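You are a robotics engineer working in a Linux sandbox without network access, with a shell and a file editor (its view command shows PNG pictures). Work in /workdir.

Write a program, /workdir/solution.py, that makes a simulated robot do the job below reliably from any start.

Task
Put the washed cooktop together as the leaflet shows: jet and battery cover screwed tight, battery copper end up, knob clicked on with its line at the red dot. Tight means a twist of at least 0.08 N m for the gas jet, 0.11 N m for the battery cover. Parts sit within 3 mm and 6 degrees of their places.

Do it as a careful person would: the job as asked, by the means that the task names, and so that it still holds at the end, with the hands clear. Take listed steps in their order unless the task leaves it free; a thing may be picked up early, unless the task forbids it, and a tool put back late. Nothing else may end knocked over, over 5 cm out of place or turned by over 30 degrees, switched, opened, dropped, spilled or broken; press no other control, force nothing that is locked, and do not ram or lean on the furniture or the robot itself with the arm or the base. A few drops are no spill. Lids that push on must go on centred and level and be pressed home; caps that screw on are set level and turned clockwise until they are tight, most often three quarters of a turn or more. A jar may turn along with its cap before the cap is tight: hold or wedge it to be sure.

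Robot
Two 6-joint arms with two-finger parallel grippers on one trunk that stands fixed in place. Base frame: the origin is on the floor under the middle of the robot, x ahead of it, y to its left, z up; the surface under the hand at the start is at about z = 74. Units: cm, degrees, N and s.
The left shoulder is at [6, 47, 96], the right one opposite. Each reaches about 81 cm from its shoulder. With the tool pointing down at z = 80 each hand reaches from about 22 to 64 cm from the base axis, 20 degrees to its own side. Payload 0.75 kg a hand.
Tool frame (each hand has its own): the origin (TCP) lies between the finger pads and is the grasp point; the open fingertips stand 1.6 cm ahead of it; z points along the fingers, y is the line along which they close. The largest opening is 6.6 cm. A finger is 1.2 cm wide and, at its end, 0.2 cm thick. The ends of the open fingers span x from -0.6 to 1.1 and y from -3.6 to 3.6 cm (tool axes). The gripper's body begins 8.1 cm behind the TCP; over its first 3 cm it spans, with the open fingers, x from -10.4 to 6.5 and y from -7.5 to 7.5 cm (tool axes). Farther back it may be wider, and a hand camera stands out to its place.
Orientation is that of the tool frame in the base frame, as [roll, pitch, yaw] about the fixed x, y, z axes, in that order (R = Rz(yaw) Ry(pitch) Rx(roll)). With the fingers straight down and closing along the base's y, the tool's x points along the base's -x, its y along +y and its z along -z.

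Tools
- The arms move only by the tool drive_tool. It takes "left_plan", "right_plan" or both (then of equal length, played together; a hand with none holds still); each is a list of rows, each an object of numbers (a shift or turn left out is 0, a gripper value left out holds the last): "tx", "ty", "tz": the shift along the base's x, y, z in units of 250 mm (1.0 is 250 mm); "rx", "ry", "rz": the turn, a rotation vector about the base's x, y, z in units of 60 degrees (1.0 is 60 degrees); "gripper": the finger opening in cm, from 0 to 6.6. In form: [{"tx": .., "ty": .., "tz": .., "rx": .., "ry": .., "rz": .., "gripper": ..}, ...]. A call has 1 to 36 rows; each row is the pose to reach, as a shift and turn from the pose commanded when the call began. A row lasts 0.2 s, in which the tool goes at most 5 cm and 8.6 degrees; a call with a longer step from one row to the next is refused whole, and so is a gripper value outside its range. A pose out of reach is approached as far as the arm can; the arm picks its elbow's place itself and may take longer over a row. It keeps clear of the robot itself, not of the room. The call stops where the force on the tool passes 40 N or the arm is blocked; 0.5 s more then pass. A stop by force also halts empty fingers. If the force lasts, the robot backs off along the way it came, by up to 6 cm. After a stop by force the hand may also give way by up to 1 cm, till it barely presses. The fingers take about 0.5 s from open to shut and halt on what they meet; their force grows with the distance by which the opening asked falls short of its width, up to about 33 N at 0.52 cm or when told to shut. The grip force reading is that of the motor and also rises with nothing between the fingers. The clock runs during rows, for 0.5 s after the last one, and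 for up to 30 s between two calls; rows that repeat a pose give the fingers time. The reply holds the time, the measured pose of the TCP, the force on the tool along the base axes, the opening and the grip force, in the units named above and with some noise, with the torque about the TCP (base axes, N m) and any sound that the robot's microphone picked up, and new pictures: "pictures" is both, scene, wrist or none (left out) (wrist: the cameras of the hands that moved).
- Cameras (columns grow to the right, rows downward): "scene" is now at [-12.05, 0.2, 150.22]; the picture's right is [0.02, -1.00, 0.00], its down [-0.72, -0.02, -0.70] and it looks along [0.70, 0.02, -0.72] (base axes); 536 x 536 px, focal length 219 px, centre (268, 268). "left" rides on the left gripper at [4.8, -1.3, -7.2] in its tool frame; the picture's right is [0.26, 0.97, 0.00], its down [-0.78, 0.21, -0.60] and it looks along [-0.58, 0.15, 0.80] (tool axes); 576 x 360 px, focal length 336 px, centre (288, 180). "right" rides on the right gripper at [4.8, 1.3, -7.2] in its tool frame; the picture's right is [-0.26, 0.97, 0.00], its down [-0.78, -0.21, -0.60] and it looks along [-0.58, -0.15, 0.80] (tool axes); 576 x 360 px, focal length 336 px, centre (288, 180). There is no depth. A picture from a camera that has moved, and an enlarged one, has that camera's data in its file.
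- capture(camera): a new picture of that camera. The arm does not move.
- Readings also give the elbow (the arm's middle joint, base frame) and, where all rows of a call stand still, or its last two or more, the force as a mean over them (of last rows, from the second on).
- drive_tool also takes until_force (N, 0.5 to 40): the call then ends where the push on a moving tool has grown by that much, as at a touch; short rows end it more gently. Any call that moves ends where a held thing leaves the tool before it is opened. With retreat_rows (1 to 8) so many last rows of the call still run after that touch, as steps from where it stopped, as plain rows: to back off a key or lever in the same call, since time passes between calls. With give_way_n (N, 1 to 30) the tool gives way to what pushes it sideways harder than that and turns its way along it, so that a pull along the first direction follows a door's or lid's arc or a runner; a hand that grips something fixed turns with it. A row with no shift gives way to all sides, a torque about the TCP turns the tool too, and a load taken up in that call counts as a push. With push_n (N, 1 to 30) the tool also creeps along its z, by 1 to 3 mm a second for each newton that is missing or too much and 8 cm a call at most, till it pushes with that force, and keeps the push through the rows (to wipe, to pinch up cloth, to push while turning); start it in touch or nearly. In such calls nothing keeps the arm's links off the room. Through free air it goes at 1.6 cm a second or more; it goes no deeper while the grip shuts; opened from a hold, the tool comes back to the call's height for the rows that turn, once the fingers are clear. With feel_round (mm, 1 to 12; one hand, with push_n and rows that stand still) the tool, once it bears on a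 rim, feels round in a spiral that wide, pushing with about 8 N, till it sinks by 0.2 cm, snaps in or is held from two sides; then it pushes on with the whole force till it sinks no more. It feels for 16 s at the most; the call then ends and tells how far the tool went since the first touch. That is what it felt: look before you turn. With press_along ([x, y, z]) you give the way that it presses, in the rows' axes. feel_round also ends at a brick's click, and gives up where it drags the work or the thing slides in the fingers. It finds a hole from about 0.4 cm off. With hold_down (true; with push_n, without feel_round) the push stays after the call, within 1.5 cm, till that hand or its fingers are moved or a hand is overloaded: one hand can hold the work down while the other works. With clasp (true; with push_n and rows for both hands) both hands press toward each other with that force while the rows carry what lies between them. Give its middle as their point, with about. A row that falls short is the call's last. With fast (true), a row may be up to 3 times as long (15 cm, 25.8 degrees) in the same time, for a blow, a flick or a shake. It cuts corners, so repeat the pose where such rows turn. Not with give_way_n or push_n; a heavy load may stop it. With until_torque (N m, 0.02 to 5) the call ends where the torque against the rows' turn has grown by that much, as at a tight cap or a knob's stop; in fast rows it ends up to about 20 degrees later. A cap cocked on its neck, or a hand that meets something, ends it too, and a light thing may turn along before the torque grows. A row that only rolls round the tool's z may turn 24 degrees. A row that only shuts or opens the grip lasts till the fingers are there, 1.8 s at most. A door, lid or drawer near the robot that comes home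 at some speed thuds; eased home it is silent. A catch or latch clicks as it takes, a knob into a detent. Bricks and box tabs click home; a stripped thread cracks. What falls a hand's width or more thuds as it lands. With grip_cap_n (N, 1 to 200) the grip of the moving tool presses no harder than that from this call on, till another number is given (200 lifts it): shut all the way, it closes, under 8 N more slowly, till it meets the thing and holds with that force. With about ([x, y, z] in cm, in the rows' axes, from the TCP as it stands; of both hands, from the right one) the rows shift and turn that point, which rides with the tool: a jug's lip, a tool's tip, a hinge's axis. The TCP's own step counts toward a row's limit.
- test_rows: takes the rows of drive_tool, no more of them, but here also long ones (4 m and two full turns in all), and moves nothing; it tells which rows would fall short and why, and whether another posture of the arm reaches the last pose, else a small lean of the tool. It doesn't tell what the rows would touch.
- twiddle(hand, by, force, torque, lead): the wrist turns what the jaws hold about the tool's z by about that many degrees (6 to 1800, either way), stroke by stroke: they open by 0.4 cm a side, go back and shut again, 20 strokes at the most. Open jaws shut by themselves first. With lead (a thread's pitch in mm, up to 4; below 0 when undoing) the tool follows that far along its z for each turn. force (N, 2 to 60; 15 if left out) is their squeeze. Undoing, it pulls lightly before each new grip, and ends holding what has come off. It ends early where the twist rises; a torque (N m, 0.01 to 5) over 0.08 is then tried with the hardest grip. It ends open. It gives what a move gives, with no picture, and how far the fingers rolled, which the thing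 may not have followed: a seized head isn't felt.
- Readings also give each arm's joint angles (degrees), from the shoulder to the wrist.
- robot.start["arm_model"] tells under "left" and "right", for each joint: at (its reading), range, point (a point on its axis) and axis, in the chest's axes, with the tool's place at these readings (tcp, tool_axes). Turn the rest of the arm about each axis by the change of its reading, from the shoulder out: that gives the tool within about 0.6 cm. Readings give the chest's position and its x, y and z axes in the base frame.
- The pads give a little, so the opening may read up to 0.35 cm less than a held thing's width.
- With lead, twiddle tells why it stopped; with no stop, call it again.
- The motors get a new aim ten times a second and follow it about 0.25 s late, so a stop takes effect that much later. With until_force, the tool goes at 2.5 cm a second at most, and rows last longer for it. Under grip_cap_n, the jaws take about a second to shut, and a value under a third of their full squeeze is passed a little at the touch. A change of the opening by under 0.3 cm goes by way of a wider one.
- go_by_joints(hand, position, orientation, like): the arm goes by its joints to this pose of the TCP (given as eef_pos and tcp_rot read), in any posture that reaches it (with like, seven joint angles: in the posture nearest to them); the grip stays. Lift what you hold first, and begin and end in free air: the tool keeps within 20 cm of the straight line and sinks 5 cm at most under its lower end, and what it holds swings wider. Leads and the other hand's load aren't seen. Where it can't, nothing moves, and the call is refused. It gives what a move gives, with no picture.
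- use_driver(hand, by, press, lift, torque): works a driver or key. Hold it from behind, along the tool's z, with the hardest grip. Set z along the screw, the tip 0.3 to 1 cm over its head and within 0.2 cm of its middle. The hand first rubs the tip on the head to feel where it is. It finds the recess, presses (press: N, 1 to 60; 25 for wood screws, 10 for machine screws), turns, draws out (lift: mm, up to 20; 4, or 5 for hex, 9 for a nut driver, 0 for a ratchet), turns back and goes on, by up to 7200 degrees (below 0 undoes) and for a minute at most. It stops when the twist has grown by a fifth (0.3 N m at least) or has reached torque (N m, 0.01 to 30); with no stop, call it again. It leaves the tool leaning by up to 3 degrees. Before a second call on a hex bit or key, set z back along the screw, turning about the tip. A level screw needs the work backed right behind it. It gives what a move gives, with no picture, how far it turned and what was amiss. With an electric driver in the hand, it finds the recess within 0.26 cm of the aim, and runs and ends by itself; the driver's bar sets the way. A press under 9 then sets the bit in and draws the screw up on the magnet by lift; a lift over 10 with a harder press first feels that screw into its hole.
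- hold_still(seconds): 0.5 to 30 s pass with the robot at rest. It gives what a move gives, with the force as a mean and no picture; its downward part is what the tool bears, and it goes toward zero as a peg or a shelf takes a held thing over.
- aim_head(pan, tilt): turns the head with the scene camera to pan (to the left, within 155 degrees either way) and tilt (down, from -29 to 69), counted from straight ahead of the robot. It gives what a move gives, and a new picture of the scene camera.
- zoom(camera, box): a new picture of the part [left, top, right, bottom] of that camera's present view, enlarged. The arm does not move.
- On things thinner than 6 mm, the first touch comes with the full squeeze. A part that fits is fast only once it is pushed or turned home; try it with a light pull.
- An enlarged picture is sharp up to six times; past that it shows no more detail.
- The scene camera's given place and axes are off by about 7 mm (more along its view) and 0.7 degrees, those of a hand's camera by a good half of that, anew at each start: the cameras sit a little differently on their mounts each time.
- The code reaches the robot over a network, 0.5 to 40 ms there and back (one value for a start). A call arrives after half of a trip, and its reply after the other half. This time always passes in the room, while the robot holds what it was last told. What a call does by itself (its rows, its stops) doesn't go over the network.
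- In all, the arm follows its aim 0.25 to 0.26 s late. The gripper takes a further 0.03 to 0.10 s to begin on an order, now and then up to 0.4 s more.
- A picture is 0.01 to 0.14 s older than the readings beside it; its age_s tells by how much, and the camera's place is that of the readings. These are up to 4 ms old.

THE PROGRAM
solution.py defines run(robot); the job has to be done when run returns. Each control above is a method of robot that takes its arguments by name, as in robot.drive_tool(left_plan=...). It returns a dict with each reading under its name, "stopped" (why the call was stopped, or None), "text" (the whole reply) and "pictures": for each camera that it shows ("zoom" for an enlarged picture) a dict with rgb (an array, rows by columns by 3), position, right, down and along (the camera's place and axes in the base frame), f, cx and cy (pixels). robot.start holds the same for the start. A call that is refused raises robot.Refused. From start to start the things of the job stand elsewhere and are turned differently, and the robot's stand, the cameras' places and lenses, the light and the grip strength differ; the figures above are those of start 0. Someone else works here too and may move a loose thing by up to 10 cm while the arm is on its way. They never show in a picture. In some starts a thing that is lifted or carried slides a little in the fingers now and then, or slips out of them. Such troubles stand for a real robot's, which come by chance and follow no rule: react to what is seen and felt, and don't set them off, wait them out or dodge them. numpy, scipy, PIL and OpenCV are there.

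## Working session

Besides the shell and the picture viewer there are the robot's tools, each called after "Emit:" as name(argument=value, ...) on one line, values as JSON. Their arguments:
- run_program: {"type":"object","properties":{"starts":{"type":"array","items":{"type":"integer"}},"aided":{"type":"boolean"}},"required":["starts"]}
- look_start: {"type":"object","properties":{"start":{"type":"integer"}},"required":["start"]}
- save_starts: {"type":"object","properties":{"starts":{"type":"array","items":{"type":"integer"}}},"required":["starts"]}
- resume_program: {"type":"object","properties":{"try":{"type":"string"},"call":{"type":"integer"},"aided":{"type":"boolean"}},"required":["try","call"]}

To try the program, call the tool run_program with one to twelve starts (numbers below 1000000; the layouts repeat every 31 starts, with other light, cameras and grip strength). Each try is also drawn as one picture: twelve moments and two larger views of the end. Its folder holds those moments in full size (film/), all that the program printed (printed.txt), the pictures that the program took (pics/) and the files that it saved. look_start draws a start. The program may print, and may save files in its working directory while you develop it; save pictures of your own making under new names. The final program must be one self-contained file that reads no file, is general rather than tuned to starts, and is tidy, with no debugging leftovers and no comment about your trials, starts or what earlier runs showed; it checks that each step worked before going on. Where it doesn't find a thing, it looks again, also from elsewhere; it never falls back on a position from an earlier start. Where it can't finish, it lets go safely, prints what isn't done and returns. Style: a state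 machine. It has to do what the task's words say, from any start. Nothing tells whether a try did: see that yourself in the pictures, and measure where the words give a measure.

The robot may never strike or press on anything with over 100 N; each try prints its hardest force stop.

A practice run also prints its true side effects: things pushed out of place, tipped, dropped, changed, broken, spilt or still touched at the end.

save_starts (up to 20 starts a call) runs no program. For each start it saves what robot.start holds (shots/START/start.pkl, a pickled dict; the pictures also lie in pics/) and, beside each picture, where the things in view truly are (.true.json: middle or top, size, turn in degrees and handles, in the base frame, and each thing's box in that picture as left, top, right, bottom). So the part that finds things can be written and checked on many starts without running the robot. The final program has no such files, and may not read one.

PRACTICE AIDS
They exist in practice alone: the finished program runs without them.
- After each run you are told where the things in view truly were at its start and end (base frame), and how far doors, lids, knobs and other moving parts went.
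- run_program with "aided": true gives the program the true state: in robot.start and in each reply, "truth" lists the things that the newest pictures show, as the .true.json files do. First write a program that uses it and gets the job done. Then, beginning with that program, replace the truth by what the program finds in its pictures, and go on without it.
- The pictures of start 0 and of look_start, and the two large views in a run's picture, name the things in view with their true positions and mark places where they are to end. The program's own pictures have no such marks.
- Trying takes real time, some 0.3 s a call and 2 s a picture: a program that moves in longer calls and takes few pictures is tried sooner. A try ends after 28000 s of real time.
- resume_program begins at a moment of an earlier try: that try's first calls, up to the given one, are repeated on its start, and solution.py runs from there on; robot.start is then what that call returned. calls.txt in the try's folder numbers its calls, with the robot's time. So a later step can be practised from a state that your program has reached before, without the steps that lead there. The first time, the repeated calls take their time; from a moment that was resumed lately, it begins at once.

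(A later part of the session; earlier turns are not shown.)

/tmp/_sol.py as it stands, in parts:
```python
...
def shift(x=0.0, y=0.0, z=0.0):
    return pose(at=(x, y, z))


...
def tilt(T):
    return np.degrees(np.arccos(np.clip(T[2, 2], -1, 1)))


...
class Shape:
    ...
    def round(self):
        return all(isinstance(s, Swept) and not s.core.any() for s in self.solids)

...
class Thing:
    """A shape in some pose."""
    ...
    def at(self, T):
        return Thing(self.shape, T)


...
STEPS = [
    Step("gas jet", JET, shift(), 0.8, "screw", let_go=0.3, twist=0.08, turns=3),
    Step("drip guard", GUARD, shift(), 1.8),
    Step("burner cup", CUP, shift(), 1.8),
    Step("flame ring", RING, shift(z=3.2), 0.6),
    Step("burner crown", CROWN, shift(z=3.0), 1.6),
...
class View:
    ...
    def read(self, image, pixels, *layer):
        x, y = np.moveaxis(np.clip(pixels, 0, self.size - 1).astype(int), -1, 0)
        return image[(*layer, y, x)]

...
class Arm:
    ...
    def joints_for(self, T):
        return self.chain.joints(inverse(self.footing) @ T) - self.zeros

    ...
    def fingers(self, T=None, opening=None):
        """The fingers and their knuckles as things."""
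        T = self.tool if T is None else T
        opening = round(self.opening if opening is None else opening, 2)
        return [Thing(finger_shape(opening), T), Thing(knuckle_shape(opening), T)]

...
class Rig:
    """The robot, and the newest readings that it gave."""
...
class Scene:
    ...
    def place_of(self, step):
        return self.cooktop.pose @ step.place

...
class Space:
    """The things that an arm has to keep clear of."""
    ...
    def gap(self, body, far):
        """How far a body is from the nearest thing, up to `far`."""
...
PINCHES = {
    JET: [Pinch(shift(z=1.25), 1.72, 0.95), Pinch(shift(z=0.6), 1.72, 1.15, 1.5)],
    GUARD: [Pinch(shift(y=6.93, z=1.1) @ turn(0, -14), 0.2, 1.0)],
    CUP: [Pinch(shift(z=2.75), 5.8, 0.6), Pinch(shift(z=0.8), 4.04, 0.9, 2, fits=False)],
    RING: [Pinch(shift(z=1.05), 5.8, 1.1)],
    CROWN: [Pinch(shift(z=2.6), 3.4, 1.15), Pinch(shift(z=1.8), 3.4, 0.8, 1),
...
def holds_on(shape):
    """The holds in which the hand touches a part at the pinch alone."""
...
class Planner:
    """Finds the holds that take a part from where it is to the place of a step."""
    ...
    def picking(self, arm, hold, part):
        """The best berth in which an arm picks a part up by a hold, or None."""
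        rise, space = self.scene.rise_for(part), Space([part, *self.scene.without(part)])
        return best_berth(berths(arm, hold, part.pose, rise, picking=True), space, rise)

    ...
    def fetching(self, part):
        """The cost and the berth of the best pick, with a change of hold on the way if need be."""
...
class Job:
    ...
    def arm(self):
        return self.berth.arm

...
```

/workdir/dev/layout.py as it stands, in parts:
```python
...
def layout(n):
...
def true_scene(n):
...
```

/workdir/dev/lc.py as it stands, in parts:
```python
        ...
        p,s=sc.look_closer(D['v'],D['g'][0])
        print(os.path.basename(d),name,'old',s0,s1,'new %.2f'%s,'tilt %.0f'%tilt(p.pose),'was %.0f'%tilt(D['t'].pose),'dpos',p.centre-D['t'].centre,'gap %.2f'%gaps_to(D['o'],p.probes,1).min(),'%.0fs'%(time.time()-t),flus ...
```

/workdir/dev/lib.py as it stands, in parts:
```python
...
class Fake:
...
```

```bash
cd /workdir && ls runs/034_start151/pics | grep png | awk -F_ '$1>=530 && $1<=605' | tr '\n' ' '; grep -n "^class Planner" -A215 solution.py
```

```text
535_zoom.png 536_left.png 537_zoom.png 540_zoom.png 542_zoom.png 544_zoom.png 545_zoom.png 546_zoom.png 547_zoom.png 548_zoom.png 549_zoom.png 550_zoom.png 553_zoom.png 555_zoom.png 557_zoom.png 558_zoom.png 559_zoom.png 560_zoom.png 561_zoom.png 562_zoom.png 563_zoom.png 565_zoom.png 567_zoom.png 569_zoom.png 570_zoom.png 571_zoom.png 572_zoom.png 573_zoom.png 574_zoom.png 575_zoom.png 578_zoom.png 580_zoom.png 582_zoom.png 583_zoom.png 584_zoom.png 585_zoom.png 586_zoom.png 587_zoom.png 588_zoom.png 590_zoom.png 592_zoom.png 595_right.png 1730:class Planner:
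1731-    """Finds the holds that take a part from where it is to the place of a step."""
1732-
1733-    def __init__(self, rig, scene, step):
1734-        self.rig, self.scene, self.step = rig, scene, step
1735-        self.space = Space([thing for thing in scene.things
1736-                            if thing not in scene.loose or thing.shape is not step.shape])
1737-        self.picking = lru_cache(maxsize=None)(self.picking)
1738-
1739-    def placing(self, arm, hold):
1740-        """The best berth in which an arm sets the part in its place by a hold, or None."""
1741-        step = self.step
1742-        if not hold.pinch.fits:
1743-            return None
1744-        rise = step.hover - step.let_go
1745-        candidates = berths(arm, hold, self.scene.place_of(step) @ shift(z=step.let_go), rise)
1746-        choose = screwing_berth if step.fastening == "screw" else best_berth
1747-        return choose(candidates, self.space, rise)
1748-
1749-    def picking(self, arm, hold, part):
1750-        """The best berth in which an arm picks a part up by a hold, or None."""
1751-        rise, space = self.scene.rise_for(part), Space([part, *self.scene.without(part)])
1752-        return best_berth(berths(arm, hold, part.pose, rise, picking=True), space, rise)
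1753-
1754-    @cached_property
1755-    def endings(self):
1756-        """All the ways to set the part in its place, the cheapest first."""
1757-        found = [self.placing(arm, hold)
1758-                 for arm in self.rig.arms for hold in holds_on(self.step.shape)]
1759-        if not any(found):
1760-            raise Trouble(f"the place of the {self.step.name} is out of reach")
1761-        return sorted(filter(None, found), key=lambda berth: berth.cost)
1762-
1763-    def direct(self, part):
1764-        """The cost and the berth of the best pick whose hold serves at the part's place too."""
1765-        best = (np.inf, None)
1766-        for ending in self.endings:
1767-            pick = ending.cost < best[0] and self.picking(ending.arm, ending.hold, part)
1768-            if pick and ending.cost + pick.cost < best[0]:
1769-                best = (ending.cost + pick.cost, pick)
1770-        return best
1771-
1772-    def passing(self, givers, takers=None):
1773-        """The best meeting in which the other arm takes the part; by default, to set it in."""
1774-        pairs, best = [], None
1775-        for giver, taker in product(givers, takers or varied(self.endings)):
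1776-            for spin in taker.hold.spins()[::3] if giver.arm is not taker.arm else []:
1777-                a, b = giver.hold.tool, turn(2, spin) @ taker.hold.tool
1778-                alike, close = a[:3, 2] @ b[:3, 2], ramp(norm(a[:3, 3] - b[:3, 3]), 4, 0)
1779-                if alike < 0.6 - 0.6 * close:
1780-                    pairs.append((giver.cost + taker.cost + alike / 2 + close, giver, taker, spin))
1781-        for cost, giver, taker, spin in sorted(pairs, key=lambda pair: pair[0])[:600]:
1782-            if best and cost + PASSING_COST > best.cost - 0.4:
1783-                break
1784-            met = meeting(giver, taker, spin, self.space)
1785-            if met and (not best or cost + PASSING_COST + met.cost < best.cost):
1786-                best = replace(met, cost=cost + PASSING_COST + met.cost)
1787-        return best
1788-
1789-    def relaying(self, giver):
1790-        """The first of two meetings that bring the part back to the giver in a better hold."""
1791-        other = self.rig.other(giver.arm)
1792-        takers = [Berth(other, hold, 0, None, hold.pinch.cost)
1793-                  for hold in holds_on(self.step.shape)[::7]]
1794-        for _ in range(12):
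1795-            met = self.passing([giver], takers)
1796-            if not met or self.passing([met.taking]):
1797-                return met
1798-            takers = [taker for taker in takers if taker.hold is not met.taking.hold]
1799-
1800-    def putting_down(self, arm, hold, useful=True, taken=None):
1801-        """The cost, a free place for a held part and the berth; if `useful`, with a direct pick."""
1802-        shape, best, space = hold.shape, (np.inf, None, None), Space(self.scene.without(taken))
1803-        firm = [rest for rest in shape.rests if (60 if shape is SUPPORT else -1) < tilt(rest) < 100]
1804-        spots = self.scene.free_spots(shape, arm.outward)
1805-        for spot, rest in product(spots, firm if useful else shape.rests):
1806-            for part in resting(shape, rest, spot)[::2]:
1807-                berth = best_berth(berths(arm, hold, part.pose, 2.5), space, 2.5)
1808-                if berth and berth.cost < best[0]:
1809-                    cost = berth.cost + (self.direct(part)[0] if useful else 0)
1810-                    best = (cost, part, berth) if cost < best[0] else best
1811-            if best[1]:
1812-                break
1813-        return best
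1814-
1815-    def fetching(self, part):
1816-        """The cost and the berth of the best pick, with a change of hold on the way if need be."""
1817-        best = self.direct(part)
1818-        if best[0] > self.endings[0].cost + PASSING_COST + 1.5:
1819-            picks = varied(self.picking(arm, hold, part)
1820-                           for arm in self.rig.arms for hold in holds_on(part.shape))
1821-            met = self.passing(picks)
1822-            if met and met.cost < best[0]:
1823-                best = (met.cost, self.picking(met.giving.arm, met.giving.hold, part))
1824-            for pick in picks[:6]:
1825-                if best[0] > pick.cost + RESTING_COST + 2:
1826-                    cost = pick.cost + RESTING_COST
1827-                    cost += self.putting_down(pick.arm, pick.hold, taken=part)[0]
1828-                    best = (cost, pick) if cost < best[0] else best
1829-            if picks and not best[1]:
1830-                best = (picks[0].cost + 5 * RESTING_COST, picks[0])
1831-        return best
1832-
1833-
1834-# ---------------------------------------------------------------- looking from a hand
1835-
1836-def vantage(arm, thing, others, views, distances):
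1837-    """A posture from which an arm sees a thing well, and from another side than some views do."""
1838-    points, ranked = thing.probes[::len(thing.probes) // 40 + 1], []
1839-    rays = [unit(thing.centre - view.eye) for view in views]
1840-    for way in product((-60, -30, 0, 30, 60), (-25, -10, 5, 20, 35, 50), (0, -60, 60), distances):
1841-        T = viewpoint(arm, thing.centre, *way, thing.shape.radius)
1842-        cost = strain(arm, T)
1843-        if cost < np.inf:
1844-            q, eye = arm.joints_for(T), (T @ arm.mount)[:3, 3]
1845-            apart = min([norm(np.cross(ray, unit(thing.centre - eye))) for ray in rays], default=0)
1846-            trip = norm((q - arm.q) * JOINT_SWEEP)
1847-            steep = max(unit(eye - thing.centre)[2] - 0.5, 0) if views else 0
1848-            ranked.append((0.2 * cost + way[3] / 90 + trip / 300 + steep - min(apart, 0.8), q, eye))
1849-    fixed, moving, best = Space([thing, *others]), Space(arm.rig.other(arm).whole()), (np.inf, None)
1850-    for cost, q, eye in sorted(ranked, key=lambda entry: entry[0]):
1851-        if cost < best[0]:
1852-            cost += 1.5 * hidden(eye, points, others + moving.things).mean()
1853-        if cost < best[0]:
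1854-            bodies = arm.fingers(arm.tool_at(q), WIDEST) + arm.body(q)[:2]
1855-            if all(fixed.gap(body, 3) > 2.5 and moving.gap(body, 6) > 5.5 for body in bodies):
1856-                best = (cost, q)
1857-    return best[1]
1858-
1859-
1860-def in_hand(views, part, tool, others):
1861-    """A held part as the views show it, where it may have slid or swung between the fingers."""
1862-    pinch = tool @ shift(PAD_MIDDLE, 0, 0.8)
1863-    spread = (0.4, 0.15, 0.4, 4, 8, 3)
1864-    found, score = confirm(views, part, others, (0.6, 0.2, 0.6), spread, pinch)
1865-    if score < CLEAR:
1866-        swung = [part.at(pinch @ turn(1, angle) @ inverse(pinch) @ part.pose)
1867-                 for angle in steps(48, 6)]
1868-        second = snap(views, swung, others, (1.5, 0.25, 1.5), spread, pinch, 0.25)
1869-        return second if second[1] > score + 0.04 else (found, score)
1870-    return found, score
1871-
1872-
1873-def misplacement(part, place):
1874-    """How far a part is from a place: sideways, upwards, and by what angle."""
1875-    place = uprighted(part.pose, place) if part.shape.round else place
1876-    error = difference(part.pose, place)
1877-    return norm(error[:2]), error[2], norm(error[3:])
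1878-
1879-
1880-# ---------------------------------------------------------------- the job
1881-
1882-PATIENCE = 9        # how many troubles one step may have
1883-# Middles and radii, from the cooktop: the whole table, the left and the right tray, the back right,
1884-# the cooktop itself, and the rest of the left side, where a dropped part may roll to.
1885-HEAD_VIEWS = [(5, 0, 70), (-4, 34, 28), (-7, -35, 24), (14, -34, 24), (0, 0, 26),
1886-              (20, 36, 24), (-4, 58, 24)]
1887-
1888-
1889-class Screwing:
1890-    """How far a part has been screwed on, and what the hand has felt in doing so."""
1891-
1892-    def __init__(self, step):
1893-        self.step, self.turns = step, 0.0
1894-        self.stops = 0                          # strokes stopped by the twist since it ran free
1895-        self.running, self.bearing = [], []     # torques read before and after the thread's end
1896-
1897-    @property
1898-    def early(self):
1899-        """Whether so much thread is left that a stop is likely to come from the arm's friction."""
1900-        return self.turns < 0.85 * self.step.turns
1901-
1902-    @property
1903-    def limit(self):
1904-        """The torque at which the next stroke is to stop; it sinks if the fingers slip sooner."""
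1905-        margin = max(1.85 - 0.2 * len(self.bearing), 1.25)
1906-        return margin * self.step.twist + 0.03 * self.stops * self.early
1907-
1908-    def note(self, angle, torque, stopped):
1909-        self.turns += angle / 360
1910-        if stopped:
1911-            self.stops += 1
1912-        elif self.early:
1913-            self.stops = 0
1914-            self.running.append(torque)
1915-        elif self.turns > self.step.turns:
1916-            self.bearing.append(torque)
1917-
1918-    @property
1919-    def tight(self):
1920-        """Whether the twist stops the hand again and again, or is high while the fingers slip."""
1921-        if self.stops >= (4 if self.early else 2):
1922-            return True
1923-        if len(self.bearing) < 4 or not self.running:
1924-            return False
1925-        return np.mean(self.bearing[-4:]) - np.median(self.running) > 1.25 * self.step.twist
1926-
1927-    @property
1928-    def over(self):
1929-        return self.tight or self.turns > self.step.turns + 3
1930-
1931-
1932-class State(Enum):
1933-    CALIBRATE = auto()
1934-    SURVEY = auto()
1935-    CHOOSE = auto()
1936-    PICK = auto()
1937-    CARRY = auto()
1938-    HAND_OVER = auto()
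1939-    PUT_DOWN = auto()
1940-    ALIGN = auto()
1941-    INSERT = auto()
1942-    CLICK = auto()
1943-    START_THREAD = auto()
1944-    TIGHTEN = auto()
1945-    CHECK = auto()
```

```bash
cd /workdir && cat dev/mont.py; P=runs/034_start151/pics; python3 dev/mont.py /tmp/m.png 4 0.55 $P/540_zoom.png $P/542_zoom.png $P/547_zoom.png $P/553_zoom.png $P/555_zoom.png $P/565_zoom.png $P/567_zoom.png $P/578_zoom.png $P/580_zoom.png $P/590_zoom.png $P/592_zoom.png $P/595_right.png; grep -n "^def holds_on" -B75 -A175 solution.py
```

```text
import sys
from PIL import Image
def mont(files,out,cols=2,scale=1.0):
    ims=[Image.open(f).convert('RGB') if isinstance(f,str) else Image.fromarray(f) for f in files]
    if scale!=1: ims=[i.resize((int(i.width*scale),int(i.height*scale)),Image.LANCZOS) for i in ims]
    w=max(i.width for i in ims);h=max(i.height for i in ims)
    rows=(len(ims)+cols-1)//cols
    M=Image.new('RGB',(w*cols,h*rows))
    for k,i in enumerate(ims): M.paste(i,((k%cols)*w,(k//cols)*h))
    M.save(out)
if __name__=='__main__':
    mont(sys.argv[4:],sys.argv[1],int(sys.argv[2]),float(sys.argv[3]))
1490-        ways.sort(key=lambda way: norm(way[0] - start) + norm(way[1] - goal))
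1491-        ways += [[start + a, arm.parked, goal + b] for a, b in product(lifts[:4], lifts[:4])]
1492-        for way in ways:
1493-            way = [np.clip(q, JOINT_LOW, JOINT_HIGH) for q in way] + [goal]
1494-            share = self.passage(arm, [start] + way, opening, load)
1495-            if share > best[0]:
1496-                best = (share, way)
1497-            if share > 0.95:
1498-                break
1499-        return best[1]
1500-
1501-
1502-# ---------------------------------------------------------------- ways to hold a part
1503-
1504-PAD_MIDDLE = 0.25       # along the tool's x
1505-BACK_OFF = 3.5          # how far from a part the open hand starts to close in
1506-ACROSS, ENDWISE = turn(2, 90), turn(0, 90)
1507-
1508-
1509-@dataclass(eq=False)
1510-class Pinch:
1511-    """A place where a part can be gripped."""
1512-    frame: np.ndarray       # on the part; the fingers close along its y
1513-    width: float
1514-    ahead: float            # how far ahead of the TCP that place is to lie
1515-    cost: float = 0.0
1516-    skew: int = 0           # how far askew the part may stand; the closing fingers turn it straight
1517-    fits: bool = True       # whether the part may be set in its place by it, and not just picked up
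1518-
1519-
1520-PINCHES = {
1521-    JET: [Pinch(shift(z=1.25), 1.72, 0.95), Pinch(shift(z=0.6), 1.72, 1.15, 1.5)],
1522-    GUARD: [Pinch(shift(y=6.93, z=1.1) @ turn(0, -14), 0.2, 1.0)],
1523-    CUP: [Pinch(shift(z=2.75), 5.8, 0.6), Pinch(shift(z=0.8), 4.04, 0.9, 2, fits=False)],
1524-    RING: [Pinch(shift(z=1.05), 5.8, 1.1)],
1525-    CROWN: [Pinch(shift(z=2.6), 3.4, 1.15), Pinch(shift(z=1.8), 3.4, 0.8, 1),
1526-            Pinch(shift(z=1.5) @ ENDWISE, 3.0, 0.8, 2, fits=False)],
1527-    CAP: [Pinch(shift(z=1.2), 3.8, 1.05), Pinch(shift(z=0.95), 3.8, 1.15, 1.5)],
1528-    SUPPORT: [Pinch(shift(0, 0, 5.0), 1.0, 0.4), Pinch(shift(0.2, 0, 7.3), 1.0, 0.3, 0.1),
1529-              Pinch(shift(2.2, 0, 7.6), 1.0, 0.5, 0.5), Pinch(shift(4.2, 0, 7.9), 1.0, 0.8, 1.5),
1530-              Pinch(shift(z=4.2) @ ACROSS, 1.56, 0.9, 0.3),
1531-              Pinch(shift(z=3.1) @ ACROSS, 1.56, 0.8, 0.2), Pinch(shift(z=1.5), 1.0, 0.6, 0.5),
1532-              *[Pinch(shift(z=z) @ ACROSS, 1.56, 1.35, 1.5, fits=False) for z in (5.0, 3.4, 1.6)],
1533-              Pinch(shift(2.2, 0, 7.5) @ ENDWISE @ turn(2, 8), 1.77, 1.35, 2.5, fits=False)],
1534-    BATTERY: [Pinch(shift(z=4.4), 1.4, 0.9), Pinch(shift(z=2.8), 1.4, 1.2, 1),
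1535-              Pinch(shift(z=0.8), 1.4, 1.2, 1, fits=False),
1536-              Pinch(shift(z=2.5) @ ENDWISE, 5.0, 1.15, 2, fits=False)],
1537-    KNOB: [Pinch(shift(z=2.3), 1.15, 0.95, skew=15), Pinch(shift(z=2.35), 1.15, 1.1, 0.7, skew=60),
1538-           *[Pinch(shift(x, 0, 2.35), 1.15, 1.1, 1.2, skew=30) for x in (-1, 1)],
1539-           Pinch(shift(z=2.1) @ ACROSS, 3.9, 0.6, 0.8), Pinch(shift(z=0.4), 4.2, 1.1, 1.5),
1540-           Pinch(shift(z=0.4) @ ACROSS, 4.2, 1.1, 1.5, fits=False)],
1541-    COVER: [Pinch(shift(z=1.7), 2.96, 0.7), Pinch(shift(z=0.7), 2.96, 1.0, 1.5),
1542-            Pinch(shift(z=1.3) @ ENDWISE, 2.6, 0.8, 2, fits=False)],
1543-}
1544-
1545-
1546-@dataclass(eq=False)
1547-class Hold:
1548-    """A pinch together with the way in which the hand stands to the part."""
1549-    shape: Shape
1550-    pinch: Pinch
1551-    tool: np.ndarray        # in the part's frame
1552-
1553-    @property
1554-    def opening(self):
1555-        return min(self.pinch.width + 1.1 + self.pinch.skew / 24, WIDEST)
1556-
1557-    def spins(self, picking=False):
1558-        """The turns about the part's own axis that leave this the same hold."""
1559-        if self.shape.round:
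1560-            return range(0, 360, 10)
1561-        return steps(self.pinch.skew * picking, 15)
1562-
1563-
1564-@lru_cache(maxsize=None)
1565:def holds_on(shape):
1566-    """The holds in which the hand touches a part at the pinch alone."""
1567-    part, holds = Space([Thing(shape, np.eye(4))]), []
1568-    flips = [0] if shape.round and shape is not GUARD else [0, 180]
1569-    for pinch, lean, flip in product(PINCHES[shape], range(-180, 180, 6), flips):
1570-        if shape.round and lean and pinch.frame[2, 1] > 0.9:
1571-            continue
1572-        tool = pinch.frame @ leaning(0, lean) @ turn(2, flip) @ shift(-PAD_MIDDLE, 0, -pinch.ahead)
1573-        bodies = finger_shape(pinch.width + 0.5), knuckle_shape(pinch.width), palm_shape(0)
1574-        if all(part.gap(Thing(body, tool), 1) > need
1575-               for body, need in zip(bodies, (0.1, 0.3, 0.5))):
1576-            holds.append(Hold(shape, pinch, tool))
1577-    return holds
1578-
1579-
1580-@dataclass
1581-class Berth:
1582-    """How an arm meets a part that stands somewhere."""
1583-    arm: Arm
1584-    hold: Hold
1585-    spin: float
1586-    tool: np.ndarray
1587-    cost: float
1588-    away: np.ndarray = None     # the way by which the open hand comes and goes
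1589-    stroke: float = 0.0         # how far the arm can turn the part clockwise from here
1590-
1591-    @property
1592-    def gripping(self):
1593-        width = self.hold.pinch.width
1594-        return max(width - 0.55, 0.12) < self.arm.opening < width + 0.4
1595-
1596-
1597-def strain(arm, T):
1598-    """How awkward a tool pose is for an arm; infinite where it is out of reach."""
1599-    if T[2, 2] > 0.3:
1600-        return np.inf
1601-    q = arm.joints_for(T)
1602-    spare = np.minimum(q - JOINT_LOW, JOINT_HIGH - q)
1603-    if spare.min() < 0.4:
1604-        return np.inf
1605-    twisted = (q[3] / 150) ** 2 + (q[5] / 250) ** 2
1606-    stretched = 0.8 * ramp(q[2], 90, 35) ** 2
1607-    cramped = (ramp(spare, 22, 0) ** 2 + ramp(spare, 2.5, 0)).sum()
1608-    tried = sum(0.7 * ramp(norm(T[:3, :3] - other[:3, :3]).sum(), 1.2, 0)
1609-                for other in arm.shunned if norm(T[:3, 3] - other[:3, 3]) < 8)
1610-    return cramped + stretched + twisted + tried + 0.6 * (1 + T[2, 2])
1611-
1612-
1613-def berths(arm, hold, place, rise, picking=False):
1614-    """The berths in reach for a hold on a part that is to rise too, the easiest first."""
1615-    found = []
1616-    for spin in hold.spins(picking):
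1617-        T = place @ turn(2, spin) @ hold.tool
1618-        cost = strain(arm, T)
1619-        if cost < np.inf:
1620-            cost = max(cost, strain(arm, shift(z=rise) @ T))
1621-            cost += abs(spin) / 30 * (not hold.shape.round) + hold.pinch.cost / 2
1622-            found.append(Berth(arm, hold, spin, T, cost))
1623-    return sorted([berth for berth in found if berth.cost < np.inf], key=lambda berth: berth.cost)
1624-
1625-
1626-def cleared(berth, space, rise):
1627-    """The berth with its way out and the cost of its tightness, or None if it lacks room."""
1628-    arm, opening, T = berth.arm, berth.hold.opening, berth.tool
1629-    there = space.room(arm, arm.joints_for(T), opening)
1630-    if there < 1:
1631-        return None
1632-    there = min(there, space.room(arm, arm.joints_for(shift(z=rise) @ T), opening))
1633-    room, best = 0.7, None
1634-    for away in (-T[:3, 2], unit(UP - T[:3, 2]), UP):
1635-        way = [arm.joints_for(pose(at=away * out) @ T) for out in (1.0, 2.2, BACK_OFF)]
1636-        if allowed(way[-1]) and there > room + 0.3:
1637-            along = min(there, *[space.room(arm, q, opening) for q in way])
1638-            if along > room + 0.3:
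1639-                room, best = along, away
1640-    return None if best is None else replace(berth, cost=berth.cost + 0.5 * (3 - room), away=best)
1641-
1642-
1643-def best_berth(candidates, space, rise):
1644-    """The cheapest of some sorted berths that has room, or None."""
1645-    best = None
1646-    for berth in candidates:
1647-        if best and berth.cost >= best.cost:
1648-            break
1649-        berth = cleared(berth, space, rise)
1650-        if berth and (not best or berth.cost < best.cost):
1651-            best = berth
1652-    return best
1653-
1654-
1655-def screwing_berth(candidates, space, rise):
1656-    """The berth from which a part is best turned clockwise, in long strokes."""
1657-    free, strokes = {}, []
1658-    for berth in candidates:
1659-        q = berth.arm.joints_for(berth.tool)
1660-        if berth.cost < 2.8 and space.room(berth.arm, q, berth.hold.opening, 1.5) >= 1.5:
1661-            free[berth.spin] = (berth, q)
1662-    for spin, (berth, last) in free.items():
1663-        cost = berth.cost
1664-        for stroke in range(10, 130, 10):
1665-            further, q = free.get((spin - stroke) % 360, (None, last))
1666-            if further is None or np.abs(q - last).max() > 40:
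1667-                break
1668-            cost, last = max(cost, further.cost), q
1669-            strokes.append(replace(berth, cost=cost + 80 / stroke, stroke=stroke))
1670-    strokes.sort(key=lambda berth: berth.cost)
1671-    return best_berth([berth for berth in strokes if berth.stroke >= 30][:12], space, rise)
1672-
1673-
1674-# ---------------------------------------------------------------- plans
1675-
1676-MEETING_POINT = np.array([40.0, 0.0, 100.0])
1677-PASSING_COST, RESTING_COST = 1.5, 3.0   # of a change of hold: from hand to hand, and on the table
1678-
1679-
1680-@dataclass
1681-class Meeting:
1682-    """Two hands on one part in the air."""
1683-    giving: Berth
1684-    taking: Berth
1685-    cost: float
1686-
1687-
1688-def hand_bodies(berth, T, outs):
1689-    """The open hand of a berth as things, at some distances back from a tool pose."""
1690-    opening = berth.hold.opening
1691-    shapes = finger_shape(opening), knuckle_shape(opening), berth.arm.palm
1692-    return [Thing(shape, T @ shift(z=-out)) for out in outs for shape in shapes]
1693-
1694-
1695-def meeting(giver, taker, spin, space):
1696-    """Where the arms of two berths can have their holds on one part, or None."""
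1697-    a, b = giver.hold.tool, turn(2, spin) @ taker.hold.tool
1698-    giving = Space(hand_bodies(giver, a, [0]))
1699-    taking, needs = hand_bodies(taker, b, (0, 1.5)), (0.35, 1.0, 1.5) * 2
1700-    if any(giving.gap(body, 1.5) < need for body, need in zip(taking, needs)):
1701-        return None
1702-    facing = Rotation.align_vectors([[0, taker.arm.outward, 0]], [a[:3, 2] - b[:3, 2]])[0]
1703-    between = pose(facing.as_matrix()) @ pose(at=-(a[:3, 3] + b[:3, 3]) / 2)
1704-    places = [pose(at=MEETING_POINT) @ turn(1, angle) @ between for angle in range(0, 360, 15)]
1705-    costs = [strain(giver.arm, place @ a) + strain(taker.arm, place @ b) for place in places]
1706-    if min(costs) == np.inf:
1707-        return None
1708-    place = places[np.argmin(costs)]
1709-    pair = [replace(berth, tool=T, away=-T[:3, 2])
1710-            for berth, T in ((giver, place @ a), (taker, place @ b))]
1711-    postures = [berth.arm.joints_for(berth.tool) for berth in pair]
1712-    for berth, q, other in zip(pair, postures, (1, 0)):
1713-        around = Space(space.things + pair[other].arm.body(postures[other])[1:])
1714-        if around.room(berth.arm, q, berth.hold.opening) < 2.9:
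1715-            return None
1716-    return Meeting(*pair, min(costs) / 2)
1717-
1718-
1719-def varied(found):
1720-    """The cheapest berths, thinned so that no two have nearly the same hold."""
1721-    kept = []
1722-    for berth in sorted(filter(None, found), key=lambda berth: berth.cost):
1723-        if not any(other.arm is berth.arm and other.hold.pinch is berth.hold.pinch
1724-                   and norm(difference(other.hold.tool, berth.hold.tool)[3:]) < 15
1725-                   for other in kept):
1726-            kept.append(berth)
1727-    return kept[:40]
1728-
1729-
1730-class Planner:
1731-    """Finds the holds that take a part from where it is to the place of a step."""
1732-
1733-    def __init__(self, rig, scene, step):
1734-        self.rig, self.scene, self.step = rig, scene, step
1735-        self.space = Space([thing for thing in scene.things
1736-                            if thing not in scene.loose or thing.shape is not step.shape])
1737-        self.picking = lru_cache(maxsize=None)(self.picking)
1738-
1739-    def placing(self, arm, hold):
1740-        """The best berth in which an arm sets the part in its place by a hold, or None."""
```

View /tmp/m.png

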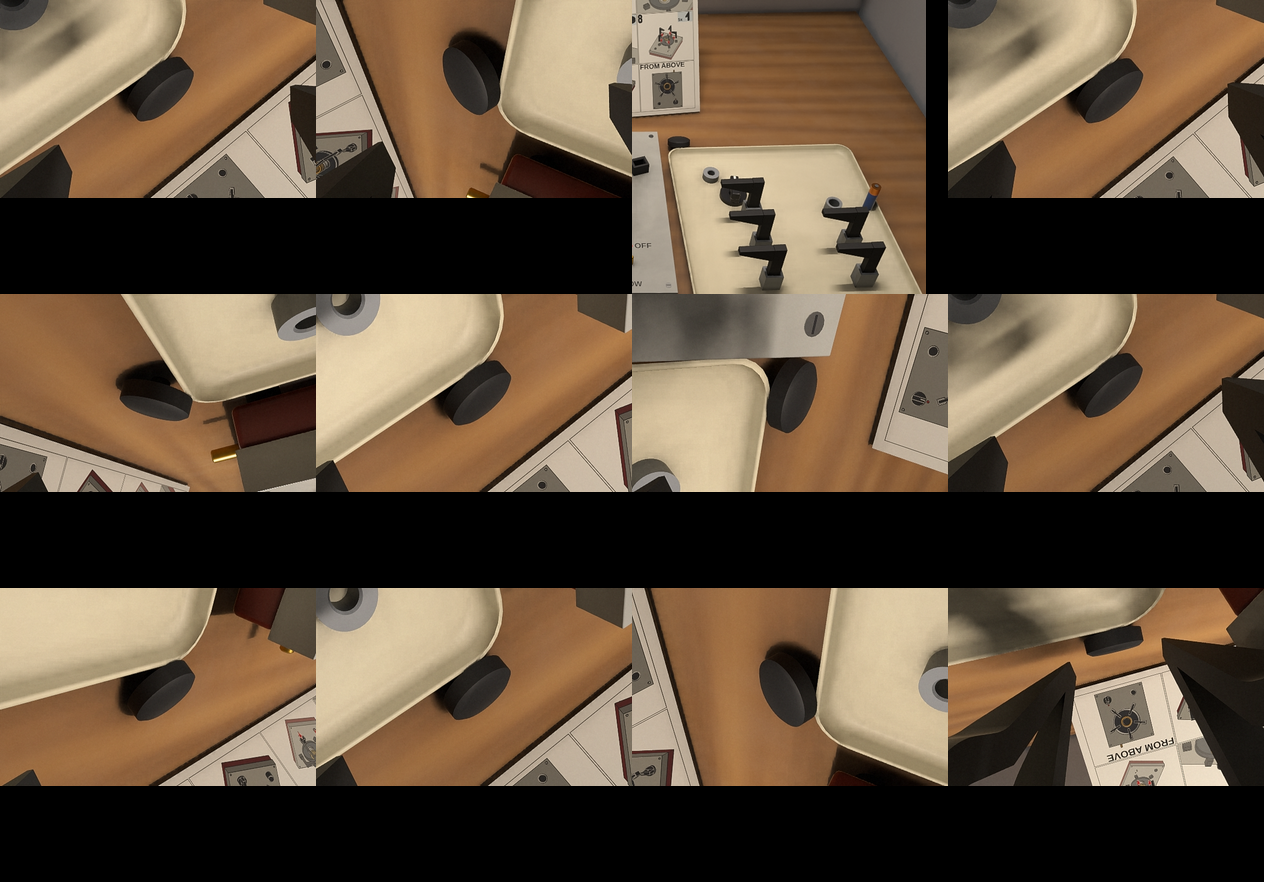

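```bash
cd /workdir && ls dev; cat dev/lib.py | head -80; cat dev/survey_replay.py; sed -n 1395,1500p solution.py; cat runs/*_start120/printed.txt
```

```text
astdiff.py
chk.py
closeups.pkl
cookviews.pkl
crops.py
data.py
drops_replay.py
e1.py
e2.py
e3.py
e4.py
e5.py
ed.py
final_pics.py
fsets.pkl
g1.py
g2.py
g3.py
g4.py
g5.py
g6.py
g7.py
g8.py
g9.py
hb.py
kin.py
layout.py
lc.py
lib.py
lint.py
mont.py
p1.py
p3.py
replay.py
rests.py
s1.py
scores.py
st.py
survey_replay.py
sw.py
tr.sh
vis0.py
import glob,sys,pickle,json,time
sys.path.insert(0,'/workdir/dev')
_src=''.join(open(f).read() for f in sorted(glob.glob('/workdir/src/*.py')))
open('/tmp/_sol.py','w').write(_src)
exec(compile(_src,'/tmp/_sol.py','exec'))
from mont import mont
from PIL import Image
np.set_printoptions(precision=2,suppress=True,linewidth=200)
def loadpic(p):
    c=json.load(open(p+'.json')); c={k:(np.array(v) if isinstance(v,list) else v) for k,v in c.items()}; c['rgb']=np.array(Image.open(p+'.png').convert('RGB')); return c
def draw(view,things,others=(),scale=1,gamma=.7,cols=((0,255,0),(255,0,255),(0,255,255)),n=250):
    im=(255*(np.clip(view.rgb,0,255)/255.)**gamma).astype(np.uint8)
    if scale!=1: im=cv2.resize(im,None,fx=scale,fy=scale,interpolation=cv2.INTER_CUBIC)
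    for i,t in enumerate(things):
        P,_=outline(view,t,[o for o in list(things)+list(others) if o is not t and o.shape is not t.shape],n)
        for p in view.project(P)*scale: im[int(p[1]),int(p[0])]=cols[i%len(cols)]; im[int(p[1])-1,int(p[0])]=cols[i%len(cols)]
    return im
class Fake:
    Refused=RuntimeError
    def __init__(s,n): s.start=pickle.load(open(f'/workdir/shots/{n}/start.pkl','rb'))
SH={k.lower():v for k,v in list(globals().items()) if isinstance(v,Shape)}
def dump(f):
    D=pickle.load(open(glob.glob(f)[0],'rb')); D['v']=[View(p,p['place'],p['steel']) for p in D['views']]; S=SH[D['shape']]
    D['g']=[Thing(S,T) for T in D['guesses']]; D['t']=Thing(S,D['found']); D['o']=[Thing(SH[n],T) for n,T in D['things']]
    for v,p in zip(D['v'],D['views']):
        v.body=[]
        for side,T,o,b in p.get('hands',D['hands']):
            v.body+=[Thing(finger_shape(round(o,2)),T),Thing(knuckle_shape(round(o,2)),T)]
            if 'hands' in p: v.body+=[Thing(palm_shape(-1 if side=='left' else 1),b[0]),Thing(LINK,b[1]),Thing(LINK,b[2])]
    return D
def crop(v,things,others,c,r,size=400,gamma=.6):
    p=v.project(c); h=r/v.pixel_size(c); k=size/(2*h); M=np.array([[k,0,size/2-k*(p[0]-.5)],[0,k,size/2-k*(p[1]-.5)]])
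    im=cv2.warpAffine((255*(np.clip(v.rgb,0,255)/255.)**gamma).astype(np.uint8),M,(size,size),flags=cv2.INTER_CUBIC)
    for i,t in enumerate(things):
        P,_=outline(v,t,[o for o in list(things)+list(others) if o is not t],70)
        for u in (v.project(P)-p)*k+size/2: cv2.circle(im,(int(u[0]),int(u[1])),1,((0,255,0),(255,0,255),(0,255,255))[i%3],-1)
    return im
# first head survey of saved runs with the present src, against what the run's trace found
exec(open('/workdir/dev/lib.py').read())
import os,ast
NM={id(v):k for k,v in SH.items()}
for d in sys.argv[1:]:
    names=sorted([f[:-5] for f in os.listdir(d+'/pics') if f.endswith('.json') and 'true' not in f and not f.startswith('000')],key=lambda s:int(s.split('_')[0]))
    L=open(d+'/trace.txt').read().split('\n')
    W=from_twist(np.array(re.search(r'W \[(.*)\]',[l for l in L if ' W [' in l][0])[1].split(),float))
    p=loadpic(f'{d}/pics/{names[0]}'); hv=View(p,given_place(p)); f=line_up(hv,Thing(COOKTOP,W),2.5,np.ones(6)); head=W@inverse(f.pose)@hv.place; hs=plate_colour(hv,f.pose)
    Z=[n for n in names[1:] if 'zoom' in n][:9]
    Z=[z for z in Z if json.load(open(f'{d}/pics/{z}.json'))['position'][2]>140]
    if 'TRUTH' in open(d+'/solution.py').read() and '__P__' not in '' and 'over the cooktop' in open(d+'/solution.py').read(): Z=Z[1:]
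    rig=Rig(Fake(0)); body=[b for a in rig.arms for b in a.fingers(a.tool_at(a.parked),6.6)+a.body(a.parked)]
    wide,*views=[View(loadpic(f'{d}/pics/{z}'),head,hs,body) for z in Z[:5]]
    t=time.process_time(); sc=Scene(W); sc.find_furniture(wide,*views[:2]); sc.find_expected(views,sc.racked)
    want=[s.shape for s in STEPS]
    for p in sc.loose: want.remove(p.shape)
    sc.find_parts(views[:4],want)
    line=[l for l in L if '  found ' in l][0]; old=ast.literal_eval(line[line.index('['):line.index(' missing')])
    first=[l for l in L if '  sought ' in l][0]; got=ast.literal_eval(first[first.index('got ')+4:first.index(' cpu')])
    new=[(NM[id(p.shape)],p.centre) for p in sc.loose]
    lost=[(n,c,'(old head had it)' if n in got or n=='support' else '') for n,c,_ in old if not any(m==n and norm(np.array(c)-e)<1 for m,e in new)]
    extra=[(m,e) for m,e in new if not any(m==n and norm(np.array(c)-e)<1 for n,c,_ in old)]
    print(os.path.basename(d),len(new),'lost',lost,'extra',extra,'%.0fs'%(time.process_time()-t),flush=True)
    def find_expected(self, views, guesses):
        """Adds those of some guessed parts that the views bear out."""
        reach, spread = (0.4, 0.4, 0), (0.3, 0.3, 0.01, 1, 1, 2)
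        for guess in guesses:
            rest = [other for other in guesses if norm(other.centre - guess.centre) > 2]
            if self.has_room_for(guess, self.mistaken, 1.0):
                matches = [snap([view], [guess], self.things + rest, reach, spread, step=0.3)
                           for view in views]
                part, score = max(matches, key=lambda match: match[1])
                self.loose += [part] if score > CLEAR - 0.1 else []

    def find_parts(self, views, wanted):
        """Adds what the views show of the wanted shapes, standing upright, the clearest first."""

        def search(shape):
            return max((self.search(view, shape) for view in views),
                       key=lambda match: match[1], default=(None, 0))

        wanted = list(wanted)
        for shapes in ([GUARD], set(wanted) - {GUARD}):
            matches = {shape: search(shape) for shape in shapes if shape in wanted}
            while matches:
                shape = max(matches, key=lambda shape: matches[shape][1])
                part, score = matches.pop(shape)
                if score < CLEAR:
                    break
                if self.has_room_for(part):
                    self.loose.append(part)
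                    wanted.remove(shape)
                if shape in wanted:
                    matches[shape] = search(shape)


# ---------------------------------------------------------------- room to move

class Space:
    """The things that an arm has to keep clear of."""

    def __init__(self, things):
        self.things = things
        self.centres = np.array([thing.centre for thing in things])
        self.radii = np.array([thing.shape.radius for thing in things])

    def gap(self, body, far):
        """How far a body is from the nearest thing, up to `far`."""
        apart = norm(self.centres - body.centre) - self.radii - body.shape.radius
        near = [thing for thing, gap in zip(self.things, apart) if gap < far]
        if not near:
            return far
        points = np.concatenate([thing.probes for thing in near])
        return min(gaps_to(near, body.probes, far).min(), gaps_to([body], points, far).min())

    def room(self, arm, q, opening, most=3.0):
        """The least gap round an arm, as a multiple of what each of its pieces needs."""
        bodies = arm.fingers(arm.tool_at(q), opening) + arm.body(q)
        for body, need in zip(bodies, (0.12, 0.4, 0.6, 0.8)):
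            most = min(most, self.gap(body, most * need) / need)
            if most < 1:
                break
        return most

    def stand_off(self, berth):
        """The nearest pose on a berth's way in where the hand is well clear, or else clearest."""
        arm, clearest, best = berth.arm, -np.inf, None
        for out in BACK_OFF + np.arange(5):
            T = pose(at=berth.away * out) @ berth.tool
            bodies = arm.fingers(T, berth.hold.opening) + arm.body(arm.joints_for(T))[:2]
            gap = min(self.gap(body, 1.5) for body in bodies)
            if out > BACK_OFF and (gap < clearest - 0.1 or not arm.reaches(T)):
                break
            if gap > clearest + 0.1:
                clearest, best = gap, T
        return best

    def passage(self, arm, postures, opening, load):
        """The least gap along a way, as a share of what is wanted so far from its ends."""
        fine = [postures[0]]
        for a, b in zip(postures, postures[1:]):
            fine += list(np.linspace(a, b, int(norm((b - a) * JOINT_SWEEP) / 2.5) + 2)[1:])
        gone = np.cumsum(norm(np.diff(fine, axis=0) * JOINT_SWEEP))
        least = 1.0
        for q, wanted in zip(fine[1:], np.minimum(0.3 * np.minimum(gone, gone[-1] - gone), 2.5)):
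            if wanted > 0.3 and least > 0:
                T = arm.tool_at(q)
                bodies = arm.fingers(T, opening) + arm.body(q)[:2]
                bodies += [load.at(T @ load.pose)] if load else []
                least = min(least, *[self.gap(body, wanted) / wanted for body in bodies])
        return least

    def route(self, arm, goal, opening, load=None):
        """Postures that lead an arm to a goal, over or round the things, or None."""
        start, best = arm.q, (0.35, None)
        lifts = [np.array([0, -up, bend, 0, 0, 0]) for up, bend in
                 ((0, 0), (6, 2), (12, 5), (20, 10), (8, -3), (30, 25))]
        ways = [[start + a, goal + b] for a, b in product(lifts, lifts)]
        ways.sort(key=lambda way: norm(way[0] - start) + norm(way[1] - goal))
        ways += [[start + a, arm.parked, goal + b] for a, b in product(lifts[:4], lifts[:4])]
        for way in ways:
            way = [np.clip(q, JOINT_LOW, JOINT_HIGH) for q in way] + [goal]
            share = self.passage(arm, [start] + way, opening, load)
            if share > best[0]:
                best = (share, way)
            if share > 0.95:
                break
        return best[1]

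insert: the drip guard does not go in
```

```bash
cd /workdir && cat dev/layout.py | head -70; cat dev/p3.py | head -50; grep -n "^class Scene" -A75 solution.py; ls shots | tr '\n' ' '; ls runs | grep "start120\|start27\|start58\|start89"
```

```text
exec(open('/workdir/dev/data.py').read())
def layout(n):
    T={}
    for f in glob.glob(f'/workdir/shots/{n}/pics/*.true.json'):
        d=json.load(open(f)); d=d if isinstance(d,list) else d.get('things',d)
        for t in d:
            if 'centre' in t: T[(t['name'],round(t['centre'][0]),round(t['centre'][1]))]=t
    if n in RUNS:
        for t in pickle.load(open(RUNS[n],'rb')).get('truth',[]): T[(t['name'],round(t['centre'][0]),round(t['centre'][1]))]=t
    return list(T.values())
def true_scene(n):
    T=layout(n); c=[t for t in T if 'cooktop' in t['name']][0]
    W=shift(c['centre'][0],c['centre'][1],80.8)@turn(2,c['yaw']+90)@shift(2.55); sc=Scene(W)
    for t in sorted([t for t in T if 'tray' in t['name']],key=lambda t:-t['centre'][1]):
        sc.trays.append(Thing(RACK_TRAY if t['centre'][1]<0 else TRAY,shift(*t['centre'][:2],74)@turn(2,t['yaw']+90)))
    sc.furniture=[Thing(TABLE,shift(z=74)),Thing(WALL,shift(60,-63,74)),Thing(TRUNK,np.eye(4)),Thing(LEAFLET,shift(W[0,3]+17,W[1,3],74))]
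    for t,th in truth_things(dict(truth=T)):
        if th.shape is CAP and t['tilt']>20:
            th=Thing(CAP,shift(*t['centre'][:2],t['centre'][2]-1.0)@turn(2,t['yaw'])@CAP.rests[2])
        sc.loose.append(th)
    return sc
# which rests can be fetched: p3.py START shape-names...
exec(open('/workdir/dev/layout.py').read())
rig=Rig(Fake(0)); n=int(sys.argv[1])
def desc(b): return '%s%d l%d'%(b.arm.side[0],PINCHES[b.hold.shape].index(b.hold.pinch),180-tilt(b.tool))
for name in sys.argv[2:]:
    k=[i for i,s in enumerate(STEPS) if s.shape is SH[name]][0]; st=STEPS[k]; sc=true_scene(n)
    for s in STEPS[:k+1]:
        P=[p for p in sc.loose if p.shape is s.shape]
        if P: sc.loose.remove(P[0])
        if s is not st: sc.fitted.append(Thing(s.shape,sc.place_of(s)))
    pl=Planner(rig,sc,st)
    spots=[sc.free_spots(st.shape,side)[0] for side in (1,-1)]
    for rest in st.shape.rests:
        out=[]; t=time.time()
        for spot in spots:
            R=resting(st.shape,rest,spot)
            for p in R[1::8] or R:
                sc.loose.append(p); c,pick=pl.fetching(p); o='--'
                if pick:
                    pp=pl.placing(pick.arm,pick.hold)
                    if pp and pp.cost+pick.cost<c+.01: o='D'
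                    else:
                        m=pl.passing([pick]); o='HO' if m and m.cost<c+.01 else 'PUT'
                    o+=' %s %.1f'%(desc(pick),c)
                elif any(pl.picking(a,h,p) for a in rig.arms for h in holds_on(p.shape)): o='pick-only'
                out.append(o); sc.loose.remove(p)
        print(name,int(tilt(rest)),' | '.join(out),'%.0fs'%(time.time()-t),flush=True)
1220:class Scene:
1221-    """The things on the table, as far as they are known."""
1222-
1223-    def __init__(self, cooktop):
1224-        self.cooktop = Thing(COOKTOP, cooktop)
1225-        self.trays = []
1226-        self.furniture = [Thing(TABLE, shift(z=TABLE_TOP)), Thing(TRUNK, np.eye(4))]
1227-        self.loose, self.fitted = [], []
1228-        self.mistaken = []      # the latest sightings that a closer look did not bear out
1229-        self.backdrop = []      # the head's first views, each with the things that were there then
1230-
1231-    @property
1232-    def things(self):
1233-        foot = Thing(COOKTOP_FOOT, self.cooktop.pose)
1234-        return [self.cooktop, foot, *self.trays, *self.furniture, *self.loose, *self.fitted]
1235-
1236-    def without(self, part):
1237-        return [thing for thing in self.things if thing is not part]
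1238-
1239-    def place_of(self, step):
1240-        return self.cooktop.pose @ step.place
1241-
1242-    def rise_for(self, part):
1243-        """How far a part has to go straight up to be free of what is round it."""
1244-        return 4.0 if part.shape in (SUPPORT, BATTERY) else 2.5
1245-
1246-    def floor(self, point):
1247-        """The height of the level that a thing at this point stands on."""
1248-        x, y, _ = apply(inverse(self.cooktop.pose), point)
1249-        if -18.5 < x < 11.5 and abs(y) < 12.5:
1250-            return self.cooktop.pose[2, 3]
1251-        for tray in self.trays:
1252-            x, y, _ = apply(inverse(tray.pose), point)
1253-            if abs(x) < 16 and abs(y) < 15.5:
1254-                return TABLE_TOP + TRAY_FLOOR
1255-        return TABLE_TOP
1256-
1257-    def free_spots(self, shape, side):
1258-        """Level places with room for a part, beside the cooktop or on it, the best first."""
1259-        grid = list(corners(np.arange(-16, 13, 2), side * np.arange(20, 54, 2), [0]))
1260-        grid = apply(self.cooktop.pose, grid + ([(-14, 0, 0)] if shape.radius < 4 else []))
1261-        grid[:, 2] = [self.floor(point) for point in grid]
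1262-        ring = np.array([turn(2, angle)[:3, 0] for angle in range(0, 360, 20)])
1263-        radii = np.arange(0.5, shape.radius + 6)
1264-        points = grid[:, None, None] + radii[:, None, None] * ring + 0.8 * UP
1265-        free = gaps_to(self.things, points.reshape(-1, 3), 1).reshape(points.shape[:3]).min(2) > 0.6
1266-        room = np.cumprod(free, 1).sum(1) - shape.radius
1267-        spots = []
1268-        for k in np.argsort(norm(grid[:, :2] - (42, 30 * side)) / 10 - room):
1269-            if room[k] > 0.5 and all(norm(grid[k] - spot) > 7 for spot in spots):
1270-                spots.append(grid[k])
1271-        return spots[:6]
1272-
1273-    def spots(self, view, shape):
1274-        """The strengths and places of patches of a shape's colour that nothing accounts for."""
1275-        patch, taken = patches(view, shape, self.things)
1276-        points = view.on_level(np.stack(np.meshgrid(*map(np.arange, view.size)), -1), TABLE_TOP)
1277-        x, y, _ = np.moveaxis(apply(inverse(self.cooktop.pose), points), -1, 0)
1278-        usual = 0
1279-        for old, things in self.backdrop:
1280-            was, known = patches(old, shape, things)
1281-            was = cv2.dilate(was * ~known, np.ones((3, 3), np.uint8))
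1282-            usual = np.maximum(usual, old.read(was, old.project(points)) * old.shows(points, 0))
1283-        on_table = (x > -23.5) & (x < 40) & (y > -62) & (y < 68)
1284-        patch = (patch - 0.85 * usual).clip(0) * ~taken * on_table
1285-        size = shape.radius / view.pixel_size(view.on_level(view.size / 2, TABLE_TOP))
1286-        density = cv2.GaussianBlur(patch.astype(np.float32), (0, 0), min(size / 2, 30))
1287-        spots = []
1288-        while len(spots) < 8 and density.max() > 0.06:
1289-            _, strength, _, pixel = cv2.minMaxLoc(density)
1290-            cv2.circle(density, pixel, int(1.2 * size) + 2, 0, -1)
1291-            for level in (self.cooktop.pose[2, 3], TABLE_TOP + TRAY_FLOOR):
1292-                point = view.on_level(pixel, level + min(shape.centre[2], 2.5))
1293-                if abs(self.floor(point) - level) < 1:
1294-                    spots.append((strength, np.r_[point[:2], self.floor(point)]))
1295-        return spots
0 1 10 11 12 13 14 15 16 17 18 19 2 20 21 22 23 24 25 26 27 28 29 3 30 31 32 33 4 5 6 7 8 9 028_start120
```

```bash
cd /workdir && cat > dev/p4.py <<'EOF'
# how sure is a pick in each layout, under errors of sight: p4.py N layouts...
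exec(open('/workdir/dev/layout.py').read())
rig=Rig(Fake(0)); rng=np.random.default_rng(0)
NM={id(v):k for k,v in SH.items()}
def desc(b): return '%s%d l%d s%d'%(b.arm.side[0],PINCHES[b.hold.shape].index(b.hold.pinch),180-tilt(b.tool),b.spin)
n=int(sys.argv[1]); name=sys.argv[2]
k=[i for i,s in enumerate(STEPS) if s.shape is SH[name]][0]; st=STEPS[k]
for it in range(int(sys.argv[3])):
    sc=true_scene(n)
    for s in STEPS[:k]:
        P=[p for p in sc.loose if p.shape is s.shape]
        if P: sc.loose.remove(P[0])
        sc.fitted.append(Thing(s.shape,sc.place_of(s)))
    p=[p for p in sc.loose if p.shape is st.shape][0]; sc.loose.remove(p)
    d=rng.normal(0,.25,2)*(it>0); p=p.at(shift(*d)@p.pose); sc.loose.append(p)
    t=time.time(); pl=Planner(rig,sc,st); c,b=pl.fetching(p)
    picks=[pl.picking(a,h,p) for a in rig.arms for h in holds_on(p.shape)]; picks=[x for x in picks if x]
    print(p.centre,'tilt %.0f'%tilt(p.pose),d,'%.1f'%c,desc(b) if b else None,len(picks),'%.0fs'%(time.time()-t))
    if b and it==0:
        q=b.arm.joints_for(b.tool); print(q)
        for body,nm in zip(b.arm.fingers(b.tool,b.hold.opening)+b.arm.body(q),'finger knuckle palm link'.split()):
            print(nm,[(NM.get(id(t.shape),'?'),round(Space([t]).gap(body,3),2)) for t in sc.things if Space([t]).gap(body,3)<3])
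EOF
python3 dev/p4.py 27 cap 12; python3 - <<'EOF'
exec(open('/workdir/dev/layout.py').read())
for t in layout(27): print(t['name'],t['centre'],t.get('yaw'),t.get('tilt'),t.get('size'))
EOF
```

```text
[ 67.3  -18.51  75.02] tilt 26 [ 0. -0.] inf None 0 3s
[ 67.46 -18.49  75.02] tilt 26 [0.16 0.03] inf None 0 3s
[ 67.16 -18.42  75.02] tilt 26 [-0.13  0.09] inf None 0 3s
[ 67.62 -18.28  75.02] tilt 26 [0.33 0.24] 3.9 r0 l34 s170 3 3s
[ 67.12 -18.83  75.02] tilt 26 [-0.18 -0.32] inf None 0 3s
[ 67.14 -18.5   75.02] tilt 26 [-0.16  0.01] inf None 0 3s
[ 66.72 -18.57  75.02] tilt 26 [-0.58 -0.05] inf None 0 3s
[ 66.98 -18.7   75.02] tilt 26 [-0.31 -0.18] inf None 0 3s
[ 67.16 -18.59  75.02] tilt 26 [-0.14 -0.08] inf None 0 3s
[ 67.4  -18.25  75.02] tilt 26 [0.1  0.26] 3.4 r0 l34 s170 2 3s
[ 67.26 -18.17  75.02] tilt 26 [-0.03  0.34] 3.5 r0 l34 s170 2 3s
[ 67.13 -18.43  75.02] tilt 26 [-0.17  0.09] inf None 0 3s
single-burner cooktop [50.5, -1.3, 78.3] -92.0 0 [25.0, 31.9, 8.6]
drip guard [58.0, 37.3, 75.2] -74.0 0 [14.4, 14.4, 1.7]
burner cup [38.8, 19.2, 76.3] 147.0 0 [5.8, 5.8, 3.8]
flame ring [48.2, 20.4, 75.1] 31.0 0 [5.8, 5.8, 1.4]
burner crown [43.0, 36.1, 75.9] -140.0 0 [3.4, 3.4, 3.0]
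burner cap [67.2, -18.9, 75.0] 76.0 27 [3.8, 3.8, 1.8]
pan support finger [39.1, -25.1, 78.6] -90.0 1 [6.2, 1.0, 8.4]
pan support finger [45.1, -25.1, 78.6] -90.0 1 [6.2, 1.0, 8.4]
pan support finger [51.1, -25.1, 78.6] -90.0 1 [6.2, 1.0, 8.4]
pan support finger [39.1, -38.1, 78.6] -90.0 1 [6.2, 1.0, 8.4]
pan support finger [45.1, -38.1, 78.6] -90.0 1 [6.2, 1.0, 8.4]
igniter battery [52.4, -46.2, 76.9] 139.0 0 [1.4, 1.4, 5.0]
gas jet [55.8, -43.9, 75.4] 95.0 0 [1.8, 1.8, 2.0]
battery cover [42.9, 42.2, 75.7] -125.0 0 [3.0, 3.0, 2.6]
gas knob [55.4, -25.8, 75.8] -97.0 0 [4.2, 4.2, 2.8]
cream parts tray [49.6, -32.0, 75.7] -90.0 0 [31.0, 32.0, 3.4]
```

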